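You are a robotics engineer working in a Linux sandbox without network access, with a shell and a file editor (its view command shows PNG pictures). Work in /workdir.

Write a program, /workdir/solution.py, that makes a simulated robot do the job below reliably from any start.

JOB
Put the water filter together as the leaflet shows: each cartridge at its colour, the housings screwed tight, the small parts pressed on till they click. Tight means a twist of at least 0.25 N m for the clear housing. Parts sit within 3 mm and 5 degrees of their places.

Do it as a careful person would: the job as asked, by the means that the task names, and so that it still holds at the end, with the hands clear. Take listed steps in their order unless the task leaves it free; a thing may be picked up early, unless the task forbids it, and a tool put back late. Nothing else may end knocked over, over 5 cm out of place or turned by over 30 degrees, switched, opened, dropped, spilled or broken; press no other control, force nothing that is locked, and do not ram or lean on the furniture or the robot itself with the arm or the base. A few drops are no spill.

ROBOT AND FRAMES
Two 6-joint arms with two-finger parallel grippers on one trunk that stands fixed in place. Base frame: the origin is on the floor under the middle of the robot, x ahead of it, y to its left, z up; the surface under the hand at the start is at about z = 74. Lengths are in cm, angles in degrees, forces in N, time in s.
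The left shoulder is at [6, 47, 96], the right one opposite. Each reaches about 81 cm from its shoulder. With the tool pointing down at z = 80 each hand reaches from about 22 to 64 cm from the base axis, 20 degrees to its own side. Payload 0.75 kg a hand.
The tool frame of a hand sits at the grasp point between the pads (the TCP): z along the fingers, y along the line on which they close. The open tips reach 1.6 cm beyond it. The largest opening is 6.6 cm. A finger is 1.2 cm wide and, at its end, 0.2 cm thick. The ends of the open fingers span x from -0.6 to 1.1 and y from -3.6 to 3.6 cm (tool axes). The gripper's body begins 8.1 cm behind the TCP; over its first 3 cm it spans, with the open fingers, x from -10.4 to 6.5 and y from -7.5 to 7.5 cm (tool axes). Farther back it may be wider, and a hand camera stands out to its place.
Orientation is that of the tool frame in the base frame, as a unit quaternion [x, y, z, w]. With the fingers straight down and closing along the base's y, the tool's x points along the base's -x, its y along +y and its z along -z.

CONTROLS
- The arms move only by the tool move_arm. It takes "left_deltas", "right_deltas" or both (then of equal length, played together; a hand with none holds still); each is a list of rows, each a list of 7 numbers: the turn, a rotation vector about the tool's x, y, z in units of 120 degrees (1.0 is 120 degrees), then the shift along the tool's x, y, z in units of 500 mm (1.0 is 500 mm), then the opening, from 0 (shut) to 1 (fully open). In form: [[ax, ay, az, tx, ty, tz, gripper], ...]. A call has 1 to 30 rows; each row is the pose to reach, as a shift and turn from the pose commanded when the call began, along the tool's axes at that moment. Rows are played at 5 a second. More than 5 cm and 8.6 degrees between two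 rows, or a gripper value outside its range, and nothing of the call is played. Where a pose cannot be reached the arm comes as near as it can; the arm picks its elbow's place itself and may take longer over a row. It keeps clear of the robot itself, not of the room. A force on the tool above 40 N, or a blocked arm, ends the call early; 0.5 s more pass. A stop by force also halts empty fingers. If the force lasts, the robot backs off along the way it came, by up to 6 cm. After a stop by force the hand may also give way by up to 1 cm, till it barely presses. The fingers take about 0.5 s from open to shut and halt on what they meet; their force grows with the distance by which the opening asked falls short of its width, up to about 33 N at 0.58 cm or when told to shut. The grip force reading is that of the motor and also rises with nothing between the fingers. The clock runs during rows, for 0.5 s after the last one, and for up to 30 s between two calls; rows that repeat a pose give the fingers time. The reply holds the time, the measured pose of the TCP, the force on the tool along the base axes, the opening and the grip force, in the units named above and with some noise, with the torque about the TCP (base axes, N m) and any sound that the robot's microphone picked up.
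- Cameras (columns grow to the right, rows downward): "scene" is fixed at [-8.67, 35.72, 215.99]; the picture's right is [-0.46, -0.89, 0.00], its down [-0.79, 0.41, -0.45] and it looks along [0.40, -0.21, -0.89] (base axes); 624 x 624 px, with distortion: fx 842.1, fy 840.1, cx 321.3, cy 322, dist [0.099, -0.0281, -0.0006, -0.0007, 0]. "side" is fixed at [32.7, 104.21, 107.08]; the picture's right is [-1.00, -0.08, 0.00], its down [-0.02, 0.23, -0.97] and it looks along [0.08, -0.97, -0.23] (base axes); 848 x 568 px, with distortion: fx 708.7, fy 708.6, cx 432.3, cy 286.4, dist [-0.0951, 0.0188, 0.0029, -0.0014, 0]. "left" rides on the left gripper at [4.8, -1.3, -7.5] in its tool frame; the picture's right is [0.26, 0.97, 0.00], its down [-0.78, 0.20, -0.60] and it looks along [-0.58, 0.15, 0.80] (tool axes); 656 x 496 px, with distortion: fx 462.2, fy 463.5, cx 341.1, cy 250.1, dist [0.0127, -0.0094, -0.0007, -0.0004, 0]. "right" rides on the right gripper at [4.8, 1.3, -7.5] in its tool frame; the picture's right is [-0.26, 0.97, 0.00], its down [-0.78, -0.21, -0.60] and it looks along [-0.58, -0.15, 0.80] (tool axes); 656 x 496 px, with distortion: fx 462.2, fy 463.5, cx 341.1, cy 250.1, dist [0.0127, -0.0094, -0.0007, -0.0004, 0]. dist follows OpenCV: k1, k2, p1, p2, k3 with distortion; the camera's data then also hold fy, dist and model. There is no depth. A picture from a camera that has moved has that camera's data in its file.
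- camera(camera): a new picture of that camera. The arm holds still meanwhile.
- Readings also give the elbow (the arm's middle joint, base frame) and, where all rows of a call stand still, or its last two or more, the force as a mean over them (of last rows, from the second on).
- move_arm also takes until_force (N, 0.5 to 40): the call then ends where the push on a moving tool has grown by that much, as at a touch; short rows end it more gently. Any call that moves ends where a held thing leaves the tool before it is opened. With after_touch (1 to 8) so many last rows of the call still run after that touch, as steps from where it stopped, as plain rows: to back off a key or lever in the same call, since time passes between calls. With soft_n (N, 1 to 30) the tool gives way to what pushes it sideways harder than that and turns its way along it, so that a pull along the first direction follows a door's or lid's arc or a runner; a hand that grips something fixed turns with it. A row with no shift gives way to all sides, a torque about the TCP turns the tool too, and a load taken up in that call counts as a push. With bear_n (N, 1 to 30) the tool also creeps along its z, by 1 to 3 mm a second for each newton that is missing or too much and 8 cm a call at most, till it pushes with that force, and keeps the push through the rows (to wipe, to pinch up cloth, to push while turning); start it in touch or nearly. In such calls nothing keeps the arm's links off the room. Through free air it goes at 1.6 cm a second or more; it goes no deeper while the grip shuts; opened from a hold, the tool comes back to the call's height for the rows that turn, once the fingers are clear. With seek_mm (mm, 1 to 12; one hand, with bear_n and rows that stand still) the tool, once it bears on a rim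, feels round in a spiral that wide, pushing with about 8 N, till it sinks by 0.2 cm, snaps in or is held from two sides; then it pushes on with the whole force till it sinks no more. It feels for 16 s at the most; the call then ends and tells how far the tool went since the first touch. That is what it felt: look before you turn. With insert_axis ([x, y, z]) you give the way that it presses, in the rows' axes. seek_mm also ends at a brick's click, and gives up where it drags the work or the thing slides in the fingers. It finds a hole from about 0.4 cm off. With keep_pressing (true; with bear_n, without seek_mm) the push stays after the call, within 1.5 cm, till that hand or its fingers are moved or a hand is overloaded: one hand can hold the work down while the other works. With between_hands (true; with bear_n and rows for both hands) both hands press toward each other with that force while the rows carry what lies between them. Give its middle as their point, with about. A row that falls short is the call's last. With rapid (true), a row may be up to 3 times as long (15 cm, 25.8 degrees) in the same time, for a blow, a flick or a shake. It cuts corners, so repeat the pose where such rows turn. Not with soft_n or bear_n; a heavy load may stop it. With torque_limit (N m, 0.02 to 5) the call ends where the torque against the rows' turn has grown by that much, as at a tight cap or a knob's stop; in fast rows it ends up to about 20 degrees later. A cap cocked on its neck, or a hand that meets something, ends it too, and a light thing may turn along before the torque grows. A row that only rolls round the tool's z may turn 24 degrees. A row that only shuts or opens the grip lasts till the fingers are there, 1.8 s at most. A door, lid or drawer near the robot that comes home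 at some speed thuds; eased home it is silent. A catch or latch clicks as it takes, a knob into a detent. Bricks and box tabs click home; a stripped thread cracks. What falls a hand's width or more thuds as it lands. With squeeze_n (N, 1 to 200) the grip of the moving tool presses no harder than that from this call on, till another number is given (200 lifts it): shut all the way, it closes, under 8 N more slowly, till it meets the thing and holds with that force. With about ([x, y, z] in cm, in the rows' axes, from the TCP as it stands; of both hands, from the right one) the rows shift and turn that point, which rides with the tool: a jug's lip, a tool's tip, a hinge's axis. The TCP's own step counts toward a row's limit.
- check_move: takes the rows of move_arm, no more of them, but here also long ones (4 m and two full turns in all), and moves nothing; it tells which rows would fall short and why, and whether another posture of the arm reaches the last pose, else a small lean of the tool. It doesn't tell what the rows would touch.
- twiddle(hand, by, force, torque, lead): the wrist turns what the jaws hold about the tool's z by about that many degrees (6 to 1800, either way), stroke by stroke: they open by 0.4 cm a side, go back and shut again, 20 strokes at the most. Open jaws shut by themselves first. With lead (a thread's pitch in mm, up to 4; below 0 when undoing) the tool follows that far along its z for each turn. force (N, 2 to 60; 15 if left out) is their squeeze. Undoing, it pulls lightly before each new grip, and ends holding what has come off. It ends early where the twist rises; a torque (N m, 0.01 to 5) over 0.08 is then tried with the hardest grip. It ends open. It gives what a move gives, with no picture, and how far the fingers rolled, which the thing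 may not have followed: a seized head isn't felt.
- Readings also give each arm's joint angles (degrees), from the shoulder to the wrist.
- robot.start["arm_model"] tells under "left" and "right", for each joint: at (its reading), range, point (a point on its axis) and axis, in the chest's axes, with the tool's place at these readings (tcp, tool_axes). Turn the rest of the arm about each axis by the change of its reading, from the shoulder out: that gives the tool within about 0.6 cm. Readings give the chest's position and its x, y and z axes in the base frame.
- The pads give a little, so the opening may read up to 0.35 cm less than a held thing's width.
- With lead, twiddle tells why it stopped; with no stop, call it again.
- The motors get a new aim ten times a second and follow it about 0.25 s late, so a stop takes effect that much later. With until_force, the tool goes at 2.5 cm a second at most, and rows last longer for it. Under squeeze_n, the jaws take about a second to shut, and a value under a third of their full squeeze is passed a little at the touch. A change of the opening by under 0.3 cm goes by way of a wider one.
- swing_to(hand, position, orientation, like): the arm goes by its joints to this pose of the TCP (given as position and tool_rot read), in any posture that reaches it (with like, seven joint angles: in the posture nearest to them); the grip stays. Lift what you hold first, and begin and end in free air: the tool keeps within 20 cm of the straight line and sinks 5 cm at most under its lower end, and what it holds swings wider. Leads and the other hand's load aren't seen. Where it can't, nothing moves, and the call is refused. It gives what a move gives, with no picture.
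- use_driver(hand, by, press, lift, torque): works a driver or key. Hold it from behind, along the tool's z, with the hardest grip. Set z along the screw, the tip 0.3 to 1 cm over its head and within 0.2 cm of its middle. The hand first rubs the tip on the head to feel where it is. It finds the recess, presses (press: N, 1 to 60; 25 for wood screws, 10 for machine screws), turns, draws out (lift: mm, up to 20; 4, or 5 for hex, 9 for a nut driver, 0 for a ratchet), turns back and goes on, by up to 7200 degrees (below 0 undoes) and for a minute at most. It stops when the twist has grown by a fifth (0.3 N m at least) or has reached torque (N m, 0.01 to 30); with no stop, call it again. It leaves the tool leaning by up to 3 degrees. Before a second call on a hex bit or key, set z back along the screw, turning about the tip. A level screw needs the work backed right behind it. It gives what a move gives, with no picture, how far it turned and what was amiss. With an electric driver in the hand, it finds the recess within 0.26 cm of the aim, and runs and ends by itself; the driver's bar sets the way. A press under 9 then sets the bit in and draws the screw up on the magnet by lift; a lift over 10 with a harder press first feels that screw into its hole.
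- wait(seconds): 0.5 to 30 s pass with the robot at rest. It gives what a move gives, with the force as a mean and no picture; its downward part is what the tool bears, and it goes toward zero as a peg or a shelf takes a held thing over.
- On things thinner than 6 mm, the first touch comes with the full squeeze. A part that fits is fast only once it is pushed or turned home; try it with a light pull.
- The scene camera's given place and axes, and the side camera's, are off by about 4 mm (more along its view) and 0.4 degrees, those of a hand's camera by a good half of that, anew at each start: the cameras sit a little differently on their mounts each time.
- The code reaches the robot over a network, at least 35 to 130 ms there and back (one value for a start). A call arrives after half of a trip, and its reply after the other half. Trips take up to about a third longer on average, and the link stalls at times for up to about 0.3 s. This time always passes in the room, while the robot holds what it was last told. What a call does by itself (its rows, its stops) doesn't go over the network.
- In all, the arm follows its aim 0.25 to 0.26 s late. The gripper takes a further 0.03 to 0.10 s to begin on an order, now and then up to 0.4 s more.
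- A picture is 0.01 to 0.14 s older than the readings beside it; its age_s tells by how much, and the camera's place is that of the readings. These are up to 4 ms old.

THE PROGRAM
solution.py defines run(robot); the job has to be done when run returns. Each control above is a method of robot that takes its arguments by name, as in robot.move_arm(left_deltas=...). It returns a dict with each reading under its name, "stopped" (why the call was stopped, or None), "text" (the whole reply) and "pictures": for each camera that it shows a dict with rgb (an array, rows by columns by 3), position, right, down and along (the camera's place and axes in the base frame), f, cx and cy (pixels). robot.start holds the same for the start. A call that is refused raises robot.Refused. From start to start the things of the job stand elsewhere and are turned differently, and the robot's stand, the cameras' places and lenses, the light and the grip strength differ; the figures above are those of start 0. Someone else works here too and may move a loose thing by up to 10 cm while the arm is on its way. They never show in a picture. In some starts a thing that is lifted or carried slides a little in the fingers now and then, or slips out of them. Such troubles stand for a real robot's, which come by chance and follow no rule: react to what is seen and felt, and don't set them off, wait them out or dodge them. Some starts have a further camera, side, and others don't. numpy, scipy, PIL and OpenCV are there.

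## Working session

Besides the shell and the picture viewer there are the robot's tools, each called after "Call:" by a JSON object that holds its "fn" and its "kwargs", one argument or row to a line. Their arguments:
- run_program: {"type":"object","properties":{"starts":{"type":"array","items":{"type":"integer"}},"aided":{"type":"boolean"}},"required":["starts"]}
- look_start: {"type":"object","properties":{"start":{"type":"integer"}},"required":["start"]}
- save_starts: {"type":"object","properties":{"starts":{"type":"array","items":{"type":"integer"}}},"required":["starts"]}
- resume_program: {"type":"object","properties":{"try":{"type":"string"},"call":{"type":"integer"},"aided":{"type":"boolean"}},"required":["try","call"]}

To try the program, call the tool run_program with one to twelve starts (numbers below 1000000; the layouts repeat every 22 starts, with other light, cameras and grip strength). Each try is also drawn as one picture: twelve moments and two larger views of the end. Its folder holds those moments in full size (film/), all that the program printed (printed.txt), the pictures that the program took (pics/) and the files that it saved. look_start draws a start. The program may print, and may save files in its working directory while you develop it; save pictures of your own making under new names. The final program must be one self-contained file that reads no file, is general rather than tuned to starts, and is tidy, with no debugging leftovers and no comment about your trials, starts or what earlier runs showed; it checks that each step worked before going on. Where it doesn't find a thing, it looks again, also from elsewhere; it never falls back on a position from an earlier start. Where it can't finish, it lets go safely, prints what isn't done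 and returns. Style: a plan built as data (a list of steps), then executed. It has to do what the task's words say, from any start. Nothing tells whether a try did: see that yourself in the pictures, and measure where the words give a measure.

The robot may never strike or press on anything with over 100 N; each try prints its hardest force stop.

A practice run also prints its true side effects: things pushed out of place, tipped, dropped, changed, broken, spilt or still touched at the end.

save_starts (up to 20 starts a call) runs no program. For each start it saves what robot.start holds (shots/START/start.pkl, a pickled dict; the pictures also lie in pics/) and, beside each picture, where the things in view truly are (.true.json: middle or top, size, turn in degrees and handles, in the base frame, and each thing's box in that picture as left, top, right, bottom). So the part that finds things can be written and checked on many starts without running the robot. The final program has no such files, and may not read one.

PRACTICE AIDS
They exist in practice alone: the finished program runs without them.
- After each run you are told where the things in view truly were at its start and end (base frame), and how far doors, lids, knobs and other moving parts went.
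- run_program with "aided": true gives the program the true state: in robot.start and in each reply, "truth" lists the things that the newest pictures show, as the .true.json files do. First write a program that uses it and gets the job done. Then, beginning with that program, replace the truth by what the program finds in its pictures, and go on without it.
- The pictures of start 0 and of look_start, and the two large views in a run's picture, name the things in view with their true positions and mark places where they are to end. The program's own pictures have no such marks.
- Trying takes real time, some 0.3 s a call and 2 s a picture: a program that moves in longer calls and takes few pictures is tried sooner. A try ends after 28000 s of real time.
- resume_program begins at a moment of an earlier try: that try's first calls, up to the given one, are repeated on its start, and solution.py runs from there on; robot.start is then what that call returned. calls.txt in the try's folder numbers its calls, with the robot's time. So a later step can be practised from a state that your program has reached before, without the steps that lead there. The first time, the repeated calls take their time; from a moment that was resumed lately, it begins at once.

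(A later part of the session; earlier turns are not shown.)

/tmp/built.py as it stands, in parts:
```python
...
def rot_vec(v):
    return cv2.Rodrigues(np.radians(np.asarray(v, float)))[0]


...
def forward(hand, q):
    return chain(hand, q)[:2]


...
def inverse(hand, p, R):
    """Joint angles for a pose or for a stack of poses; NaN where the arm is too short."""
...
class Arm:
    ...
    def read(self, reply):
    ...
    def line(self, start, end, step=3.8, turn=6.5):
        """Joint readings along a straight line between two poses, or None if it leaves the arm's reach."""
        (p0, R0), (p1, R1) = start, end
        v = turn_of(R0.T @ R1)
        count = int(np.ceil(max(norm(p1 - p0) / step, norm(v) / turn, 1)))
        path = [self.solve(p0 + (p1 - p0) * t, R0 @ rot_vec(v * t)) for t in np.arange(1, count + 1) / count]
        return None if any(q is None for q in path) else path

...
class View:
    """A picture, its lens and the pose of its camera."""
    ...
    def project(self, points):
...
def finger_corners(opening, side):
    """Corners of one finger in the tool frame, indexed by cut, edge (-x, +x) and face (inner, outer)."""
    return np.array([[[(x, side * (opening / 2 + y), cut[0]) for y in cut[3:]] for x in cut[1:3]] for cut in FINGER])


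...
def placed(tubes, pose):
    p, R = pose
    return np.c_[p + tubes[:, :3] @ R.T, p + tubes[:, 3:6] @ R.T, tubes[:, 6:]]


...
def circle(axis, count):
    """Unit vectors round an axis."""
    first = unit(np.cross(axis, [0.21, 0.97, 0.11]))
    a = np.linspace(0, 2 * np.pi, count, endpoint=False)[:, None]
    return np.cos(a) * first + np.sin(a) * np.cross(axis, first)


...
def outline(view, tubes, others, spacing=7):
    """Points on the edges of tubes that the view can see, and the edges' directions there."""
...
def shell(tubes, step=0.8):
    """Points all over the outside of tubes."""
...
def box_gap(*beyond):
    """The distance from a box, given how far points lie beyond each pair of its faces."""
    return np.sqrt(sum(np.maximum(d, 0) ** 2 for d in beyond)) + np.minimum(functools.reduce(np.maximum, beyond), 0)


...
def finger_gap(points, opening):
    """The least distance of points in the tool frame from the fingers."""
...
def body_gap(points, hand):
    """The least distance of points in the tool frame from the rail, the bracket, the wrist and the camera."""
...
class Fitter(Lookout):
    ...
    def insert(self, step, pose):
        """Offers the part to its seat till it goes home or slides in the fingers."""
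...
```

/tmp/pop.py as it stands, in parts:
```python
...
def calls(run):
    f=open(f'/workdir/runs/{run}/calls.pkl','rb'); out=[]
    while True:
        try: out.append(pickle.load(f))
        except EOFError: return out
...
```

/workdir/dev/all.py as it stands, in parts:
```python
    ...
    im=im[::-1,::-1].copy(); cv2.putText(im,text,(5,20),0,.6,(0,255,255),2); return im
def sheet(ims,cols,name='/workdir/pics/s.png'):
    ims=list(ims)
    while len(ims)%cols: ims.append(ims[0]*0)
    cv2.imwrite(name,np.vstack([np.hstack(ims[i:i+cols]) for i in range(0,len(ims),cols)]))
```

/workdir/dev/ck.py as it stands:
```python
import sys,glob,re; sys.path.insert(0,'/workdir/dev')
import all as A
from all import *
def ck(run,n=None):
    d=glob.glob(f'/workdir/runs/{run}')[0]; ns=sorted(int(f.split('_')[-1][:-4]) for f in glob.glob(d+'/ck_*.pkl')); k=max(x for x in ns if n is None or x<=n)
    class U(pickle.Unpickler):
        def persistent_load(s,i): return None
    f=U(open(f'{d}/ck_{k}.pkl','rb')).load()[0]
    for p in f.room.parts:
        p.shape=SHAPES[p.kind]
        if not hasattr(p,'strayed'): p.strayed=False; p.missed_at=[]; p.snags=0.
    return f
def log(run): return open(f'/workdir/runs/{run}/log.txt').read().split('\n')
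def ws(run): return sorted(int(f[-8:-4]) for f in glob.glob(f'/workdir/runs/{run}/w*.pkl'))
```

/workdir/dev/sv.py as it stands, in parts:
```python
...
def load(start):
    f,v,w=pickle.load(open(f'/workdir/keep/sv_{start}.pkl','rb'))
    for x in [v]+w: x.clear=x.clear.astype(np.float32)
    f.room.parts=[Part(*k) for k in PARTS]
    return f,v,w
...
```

```bash
cd /workdir; cat > dev/wv.py <<'E'
# usage: wv.py run cols scale n...  raw views of a run as one sheet
import sys,pickle,cv2,numpy as np
run,cols,sc=sys.argv[1],int(sys.argv[2]),float(sys.argv[3]); ims=[]
for n in sys.argv[4:]:
    d=pickle.load(open(f'/workdir/runs/{run}/w{int(n):04d}.pkl','rb')); im=cv2.imdecode(d['png'],1)[::-1,::-1,::-1]
    im=np.clip(im*(240/np.percentile(im,99)),0,255).astype(np.uint8)
    im=cv2.resize(im,(int(656*sc),int(496*sc)),interpolation=cv2.INTER_AREA); cv2.putText(im,n,(5,15),0,.5,(0,0,255),1); ims.append(im)
while len(ims)%cols: ims.append(ims[0]*0)
cv2.imwrite('/workdir/pics/s.png',np.vstack([np.hstack(ims[i:i+cols]) for i in range(0,len(ims),cols)]))
E
python dev/wv.py 030_start90 4 0.6 60 63 72 74 81 83 85 87 91 96 104 106 111 115 136 141
```

```text
(no output)
```

View /workdir/pics/s.png

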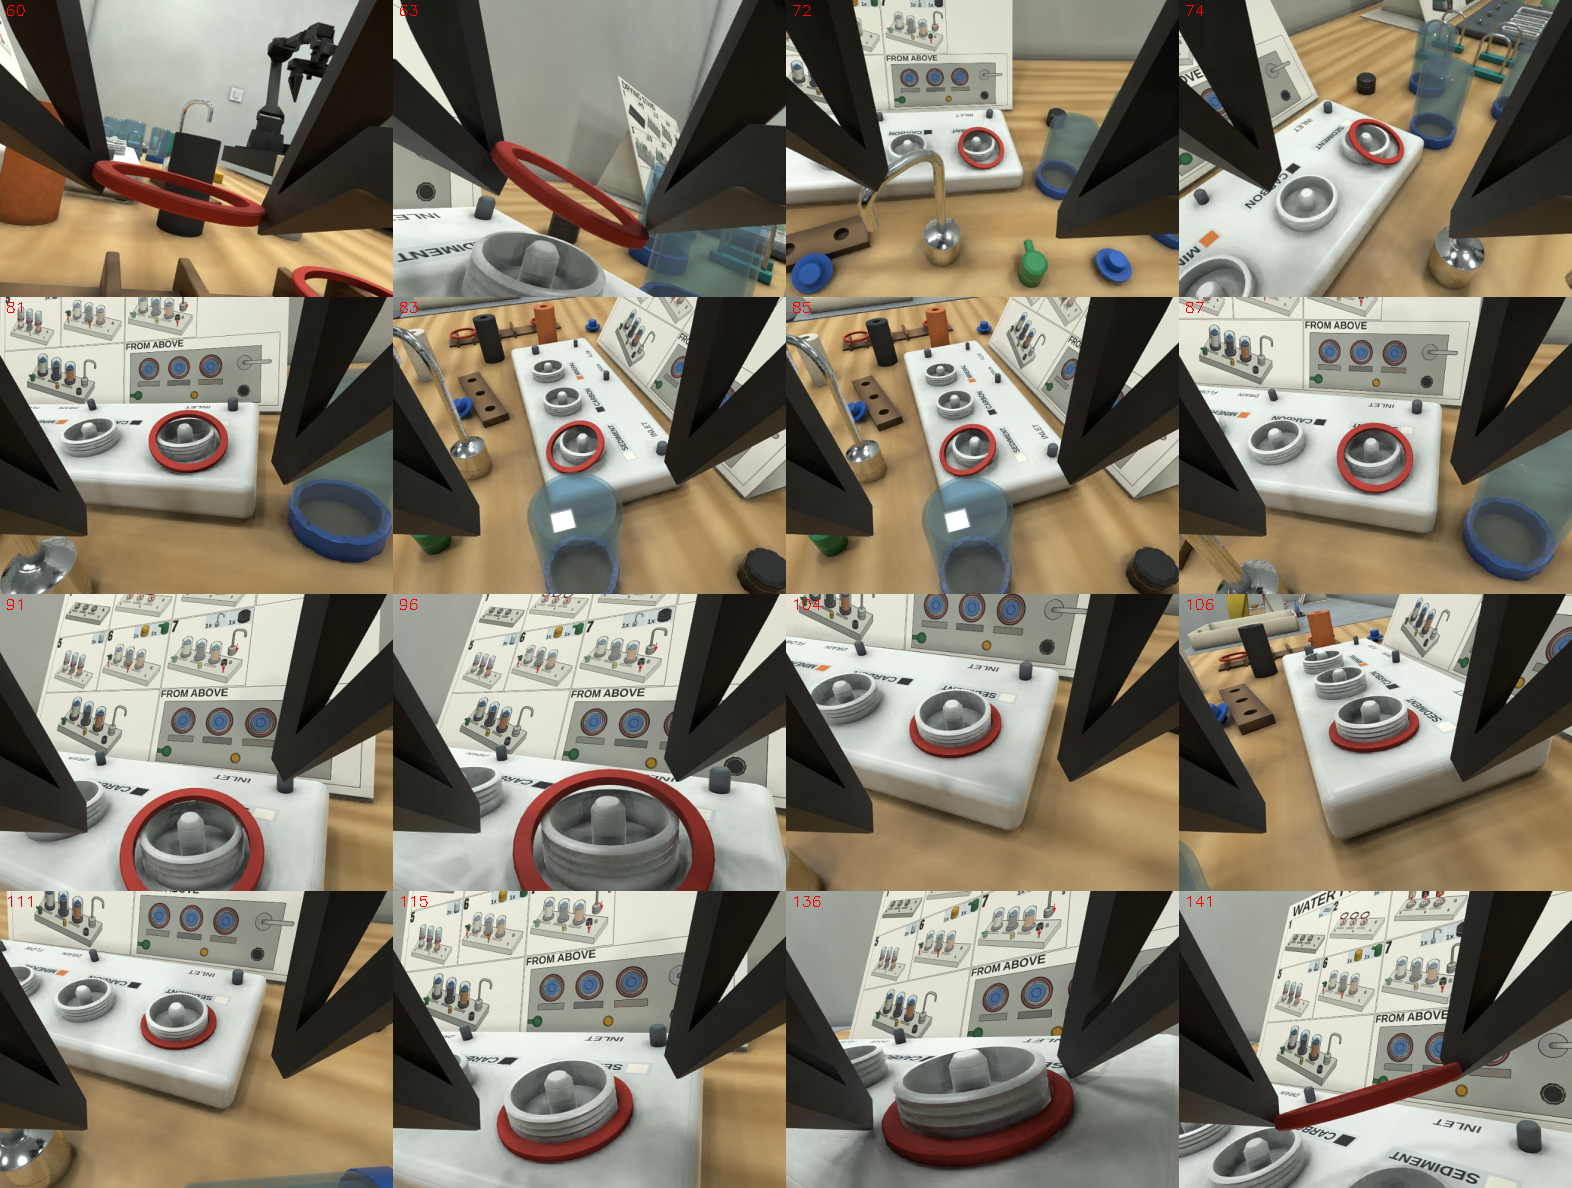

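```bash
cd /workdir; cat dev/rp.py | head -40; cat > dev/path.py <<'E'
# usage: path.py run ck a b x y kind  -- gaps of the commanded rows of calls a..b to a part standing at x y
from ck import *
def rows(run,a,b,arms):
    f=open(f'/workdir/runs/{run}/calls.pkl','rb'); n=-1; last=None
    while True:
        try: k,kw,o=pickle.load(f)
        except EOFError: return
        n+=1
        if a<=n<=b and k=='move_arm':
            for arm in arms:
                if arm.hand+'_deltas' in kw:
                    arm.read(o); p1,R1=forward(arm.hand,arm.q); r=np.array(kw[arm.hand+'_deltas'])
                    R0=R1@rot_vec(r[-1,:3]*120).T; p0=p1-R0@r[-1,3:6]*50
                    yield n,arm,[inverse(arm.hand,p0+R0@x[3:6]*50,R0@rot_vec(x[:3]*120)) for x in r],o
        if n>b: return
if __name__=='__main__':
    run,c,a,b,x,y,kind=sys.argv[1:]; F=ck(run,int(c)); P=shell(placed(SHAPES[kind],(np.array([float(x),float(y),74.]),np.eye(3))))
    for n,arm,Q,o in rows(run,int(a),int(b),F.arms):
        G=[]
        for q in Q:
            p,R=forward(arm.hand,q+arm.offset); L=(P-p)@R; G.append(f'{finger_gap(L,arm.opening):.1f}/{body_gap(L,arm.hand):.1f}')
        print(n,arm.hand,' '.join(G))
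E
dev/py dev/path.py 030_start90 44 80 101 55.4 -14.3 housing; ls runs/030_start90/pics | grep scene; cat runs/030_start90/calls.txt | sed -n 88,103p | cut -c1-150
```

```text
# development only: replays the replies of a recorded run
import sys,resource,glob; sys.path.insert(0,'/workdir/dev')
import all as A
from all import *
class Replay:
    class Refused(Exception): pass
    def __init__(s,run,n=0):
        s.d=glob.glob(f'/workdir/runs/{run}')[0]; s.f=open(s.d+'/calls.pkl','rb'); s.n=-1; s.files={c:sorted(glob.glob(f'{s.d}/pics/*_{c}*.png'),key=lambda p:int(p.split('/')[-1].split('_')[0])) for c in ('left','right','scene','side')}; s.start=s.next('start')
        while s.n<n: s.next(None,False)
    def next(s,name,load=True):
        at=s.f.tell(); k,kw,o=pickle.load(s.f)
        if name=='swing_to' and k!=name: s.f.seek(at); return s.last
        s.n+=1
        for c,d in o.get('pictures',{}).items():
            p=s.files[c].pop(0)
            if load: d['rgb']=cv2.imread(p)[...,::-1].copy()
        if name=='move_arm' and k=='camera': return s.next(name,load)
        assert name in(k,None),(k,name,s.n)
        if k!='camera': s.last=o
        return o
    def __getattr__(s,name): return lambda **kw: s.next(name)
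def fmt(x):
    if isinstance(x,(float,np.floating)): return f'{x:.2f}'
    if isinstance(x,np.ndarray): return '['+' '.join(fmt(v) for v in x)+']'
    if isinstance(x,(tuple,list)): return '('+' '.join(fmt(v) for v in x)+')'
    return str(x)
def mem(): return resource.getrusage(0).ru_maxrss//1000
def loud(): A.note=lambda *a: print(mem(),f'{time.process_time():.0f}s',*map(fmt,a),flush=True)
def scene_of(run,n,f):
    d=json.load(open(glob.glob(f'/workdir/runs/{run}/pics/{n:03d}_scene.json')[0])); return d
if __name__=='__main__':
    loud(); r=Replay(sys.argv[1]); f=Fitter(r); print(mem())
    for nm in ('calibrate','track_features','find_base','fit_base','find_leaflet'):
        def w(g,nm=nm):
            def h(*a,**k):
                o=g(*a,**k); print('  ',nm,mem()); return o
            return h
        setattr(A,nm,w(getattr(A,nm)))
    print(f.survey(),mem())
80 right 9.0/9.0 9.0/9.0 9.0/9.0 9.0/9.0 9.0/9.0 9.0/9.0 9.0/9.0 9.0/9.0 9.0/9.0 9.0/9.0 9.0/9.0 9.0/9.0 4.6/9.0 4.6/9.0
82 right 9.0/9.0 9.0/9.0 9.0/9.0 9.0/9.0 9.0/9.0 9.0/9.0 9.0/9.0 9.0/9.0 9.0/9.0 9.0/9.0 9.0/9.0 9.0/9.0 9.0/9.0 9.0/9.0 9.0/9.0 9.0/9.0 9.0/9.0
84 right 9.0/9.0 9.0/9.0
86 right 9.0/9.0 9.0/9.0 9.0/9.0 9.0/9.0 9.0/9.0 9.0/9.0 4.0/9.0 3.8/9.0 4.6/9.0 5.4/9.0 5.4/9.0
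89 right 5.4/9.0
90 right 4.2/9.0 3.4/9.0 2.8/9.0 2.2/6.5 1.9/5.0 1.9/5.0
92 right 0.7/3.5 0.7/3.5
93 right 2.2/4.4 1.9/3.9 1.5/3.5 1.2/3.0 1.1/2.6 1.1/2.6
94 right 1.2/2.6 1.2/2.6
95 right 1.2/2.6 1.2/2.6
97 right 3.2/2.5
98 right 1.8/0.7 2.1/1.0 2.4/1.4 2.7/1.7 3.1/2.0 3.4/2.3
99 right 3.0/2.3
100 right 1.6/1.7 1.7/2.3 1.9/3.0 2.5/3.6 3.0/4.2
101 right 5.1/9.0 5.9/9.0 5.6/9.0 9.0/9.0 9.0/9.0 9.0/9.0 9.0/9.0 9.0/9.0 9.0/9.0 9.0/9.0 9.0/9.0 9.0/9.0 9.0/9.0 9.0/9.0 9.0/9.0 9.0/9.0 9.0/9.0 9.0/9.0 9.0/9.0 9.0/9.0 9.0/9.0
000_scene.json
000_scene.png
003_scene.json
003_scene.png
053_scene.json
053_scene.png
062_scene.json
062_scene.png
076_scene.json
076_scene.png
085_scene.json
085_scene.png
096_scene.json
096_scene.png
106_scene.json
106_scene.png
122_scene.json
122_scene.png
128_scene.json
128_scene.png
133_scene.json
133_scene.png
145_scene.json
145_scene.png
150_scene.json
150_scene.png
168_scene.json
168_scene.png
172_scene.json
172_scene.png
176_scene.json
176_scene.png
180_scene.json
180_scene.png
184_scene.json
184_scene.png
188_scene.json
188_scene.png
192_scene.json
192_scene.png
198_scene.json
198_scene.png
204_scene.json
204_scene.png
210_scene.json
210_scene.png
88 150.3 s camera
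89 151.2 s move_arm
90 153.1 s move_arm
91 153.2 s camera
92 154.4 s move_arm
93 156.2 s move_arm
94 157.3 s move_arm
95 158.3 s move_arm
96 158.4 s camera
97 159.7 s move_arm
98 161.6 s move_arm
99 163.7 s move_arm
100 165.4 s move_arm
101 170.3 s move_arm
102 170.4 s camera
103 179.7 s move_arm
```

```bash
cd /workdir; ls runs/030_start90/pics | grep -c side; cat > solution.py <<'E'
import pickle,cv2,numpy as np
def run(robot):
    f=open('/workdir/runs/030_start90/calls.pkl','rb'); C=[pickle.load(f) for _ in range(103)]
    for n in range(90,102):
        k,kw,o=C[n]
        if k=='camera': continue
        r=getattr(robot,k)(**kw); print(n,r['right_position'],r['right_contact_force'],r.get('heard'))
        for c in ('scene','side'):
            try: cv2.imwrite(f'x{n}_{c}.png',robot.camera(camera=c)['pictures'][c]['rgb'][...,::-1])
            except robot.Refused: pass
E
```

```text
2
```

Call:
{"fn": "resume_program", "kwargs": {
  "try": "runs/030_start90",
  "call": 89
}}

```text
start 90: the program ran to its end; ended at 173 s after 30 calls; force stops 0; side effects: none; picture: runs/031_start90/film.png
truly, at the start (base frame, cm): filter base middle [60.6, 8.5, 76.7], turned 92.0 degrees; red seal middle [43.5, 42.7, 75.8], turned 95.0 degrees; sediment cartridge middle [38.2, 27.2, 77.9], turned -34.0 degrees; blue end cap middle [71.7, 38.2, 75.1], turned 18.0 degrees; red seal middle [52.5, 43.5, 75.8], turned 95.0 degrees; carbon cartridge middle [49.6, 30.6, 77.9], turned 111.0 degrees; blue end cap middle [44.8, 12.8, 75.2], turned -169.0 degrees; red seal middle [61.4, 44.3, 75.8], turned 95.0 degrees; mineral cartridge middle [60.6, 32.7, 77.9], turned 157.0 degrees; blue end cap middle [43.7, -16.2, 75.1], turned -64.0 degrees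; clear housing middle [48.0, -25.5, 78.8], turned -67.0 degrees; clear housing middle [55.4, -14.3, 78.8], turned 92.0 degrees; clear housing middle [61.1, -24.8, 78.8], turned -169.0 degrees; swan neck spout middle [45.2, 2.5, 81.8], turned 134.0 degrees; flow knob middle [68.4, -18.2, 75.2], turned 112.0 degrees; green inlet elbow middle [44.2, -7.8, 75.5], turned 180.0 degrees
truly, at the end (base frame, cm): filter base middle [60.6, 8.5, 76.7], turned 92.0 degrees; red seal middle [43.5, 42.7, 75.8], turned 95.0 degrees; sediment cartridge middle [38.2, 27.2, 77.9], turned -34.0 degrees; blue end cap middle [71.7, 38.2, 75.1], turned 18.0 degrees; red seal middle [57.6, -4.2, 78.8], turned 151.0 degrees; carbon cartridge middle [49.6, 30.6, 77.9], turned 111.0 degrees; blue end cap middle [44.8, 12.8, 75.2], turned -169.0 degrees; red seal middle [61.5, 44.3, 75.8], turned 95.0 degrees; mineral cartridge middle [60.6, 32.7, 77.9], turned 157.0 degrees; blue end cap middle [43.7, -16.2, 75.1], turned -64.0 degrees; clear housing middle [48.0, -25.5, 78.8], turned -67.0 degrees; clear housing middle [55.5, -14.9, 78.8], turned 92.0 degrees; clear housing middle [61.1, -24.8, 78.8], turned -169.0 degrees; swan neck spout middle [45.2, 2.5, 81.8], turned 134.0 degrees; flow knob middle [68.4, -18.2, 75.2], turned 112.0 degrees; green inlet elbow middle [44.2, -7.8, 75.5], turned 180.0 degrees
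90 [55.93, -5.47, 83.42] [1.6, 0.5, 1.2] None
92 [55.74, -5.33, 82.24] [5.1, 4.2, -1.8] None
93 [57.51, -3.64, 81.42] [-3.7, -2.2, 7.9] None
94 [57.42, -3.52, 81.37] [1.4, 2.0, 11.6] None
95 [57.35, -3.45, 81.32] [-0.3, 3.7, 15.6] None
97 [56.95, -3.09, 81.15] [2.3, 6.2, 12.4] None
98 [56.42, -2.62, 80.97] [-0.8, 1.5, 5.8] None
99 [56.39, -2.4, 81.05] [0.1, 1.6, -0.4] None
100 [54.43, -4.9, 82.76] [5.0, 3.9, -1.7] None
101 [9.16, -20.29, 100.39] [0.3, 0.0, 1.5] None
```

```bash
cd /workdir/runs/031_start90; ls; python - <<'E'
import cv2,numpy as np,json,glob,sys
sys.path.insert(0,'/workdir/dev')
ims=[]
for c,sz in (('side',70),('scene',60)):
    d=json.load(open(sorted(glob.glob(f'pics/*_{c}.json'))[-1]))
    P=np.array([55.4,-11,83.])-d['position']; z=P@d['along']; u=P@d['right']/z*d['f']+d['cx']; v=P@d['down']/z*d['f']+d['cy']
    for n in (90,92,93,95,97,98,99,100):
        im=cv2.imread(f'x{n}_{c}.png'); im=cv2.resize(cv2.getRectSubPix(im,(2*sz,2*sz),(u,v)),(390,390),interpolation=cv2.INTER_CUBIC); cv2.putText(im,str(n),(5,15),0,.5,(0,0,255),1); ims.append(im)
cv2.imwrite('/workdir/pics/s.png',np.vstack([np.hstack(ims[i:i+4]) for i in range(0,16,4)]))
E
```

```text
calls.txt
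film
film.png
pics
printed.txt
solution.py
x100_scene.png
x100_side.png
x101_scene.png
x101_side.png
x90_scene.png
x90_side.png
x92_scene.png
x92_side.png
x93_scene.png
x93_side.png
x94_scene.png
x94_side.png
x95_scene.png
x95_side.png
x97_scene.png
x97_side.png
x98_scene.png
x98_side.png
x99_scene.png
x99_side.png
```

View /workdir/pics/s.png

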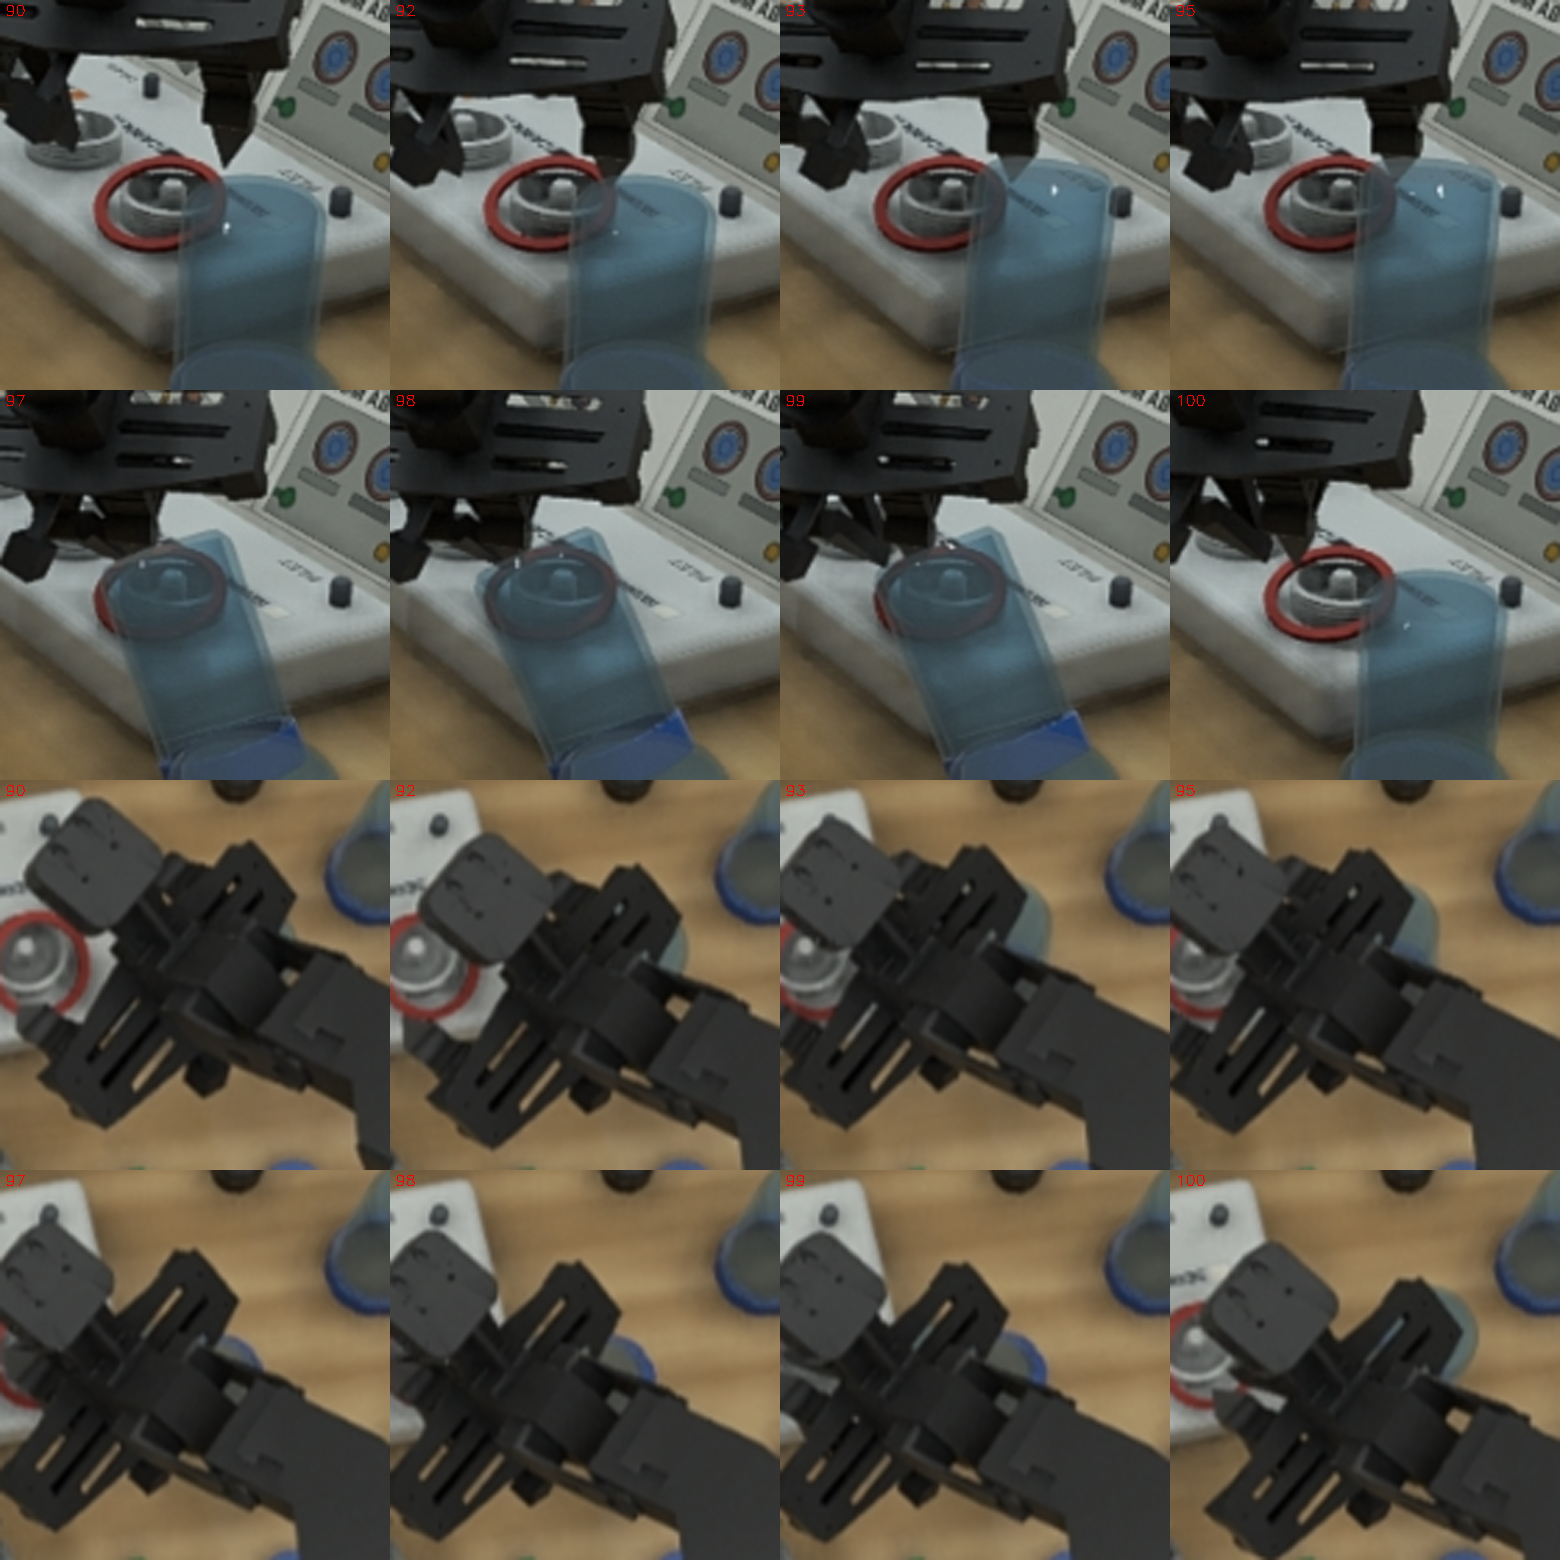

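```bash
cd /workdir; cat > /tmp/t2.py <<'E'
from ck import *
F=ck('030_start90',44); arm=F.arms[1]
f=open('/workdir/runs/030_start90/calls.pkl','rb'); C=[pickle.load(f) for _ in range(103)]
d=json.load(open(sorted(glob.glob('/workdir/runs/031_start90/pics/*_side.json'))[-1])); ims=[]
H=placed(SHAPES['housing'],(np.array([55.4,-14.3,74.]),np.eye(3))); P=shell(H,0.1)
for n in (90,92,93,99):
    arm.read(C[n][2]); p,R=arm.pose; L=(P-p)@R
    x,y,z=L.T; low,high,inner,outer=(np.interp(-z,-FINGER[:,0],FINGER[:,k]) for k in range(1,5)); side=np.abs(y)-arm.opening/2
    g=box_gap(np.maximum(low-x,x-high),np.maximum(inner-side,side-outer),np.maximum(z-FINGER[0,0],FINGER[-1,0]-z)); k=g.argmin()
    print(n,p,R[:,2],R[:,1],'gap',g[k],L[k],P[k],'body',body_gap(L,'right'))
    d['rgb']=cv2.imread(f'/workdir/runs/031_start90/x{n}_side.png')[...,::-1].copy(); v=View(d); S=6
    im=cv2.resize(np.clip((d['rgb'][...,::-1]/255.)**.55*255,0,255).astype(np.uint8),None,fx=S,fy=S,interpolation=cv2.INTER_CUBIC)
    px=lambda X:tuple(((v.project(X)+.5)*S).round().astype(int))
    for s in (-1,1):
        c=p+finger_corners(arm.opening,s)@R.T
        for i in range(4):
            for a in (0,1):
                for b in (0,1): cv2.line(im,px(c[i,a,b]),px(c[i+1,a,b]),(255,0,255) if a else (0,255,0),1)
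    for X in outline(v,H,NOTHING,3)[0]: cv2.circle(im,px(X),1,(0,255,255),-1)
    for X in outline(v,placed(BASE_SHAPE,F.room.base),NOTHING,3)[0]: cv2.circle(im,px(X),1,(0,255,255),-1)
    ims.append(cv2.getRectSubPix(im,(780,780),tuple(map(float,px(np.array([55.4,-11,84.]))))))
cv2.imwrite('/workdir/pics/s.png',np.vstack([np.hstack(ims[:2]),np.hstack(ims[2:])])); print(d['position'])
E
dev/py /tmp/t2.py
```

```text
90 [55.68 -5.18 83.53] [ 0.47  0.35 -0.81] [-0.66  0.74 -0.06] gap 1.8988126727628958 [ 3.53 -5.54 -2.33] [ 56.22 -12.13  83.7 ] body 4.946261214826502
92 [55.54 -5.15 82.3 ] [ 0.52  0.37 -0.77] [-0.66  0.74 -0.09] gap 0.6781175338647218 [ 2.68 -5.68 -3.32] [ 56.13 -12.1   83.7 ] body 3.4873904427630125
93 [57.22 -3.43 81.51] [ 0.54  0.38 -0.75] [-0.68  0.73 -0.11] gap 1.1097350673369553 [ 3.9  -6.08 -4.79] [ 56.82 -11.91  83.25] body 2.613712714699446
99 [56.17 -2.29 80.96] [ 0.53  0.39 -0.75] [-0.67  0.74 -0.08] gap 2.978494208860449 [ 4.43 -6.04 -6.26] [ 54.57 -11.65  83.25] body 2.3121504975550615
[15.64, -70.84, 115.77]
```

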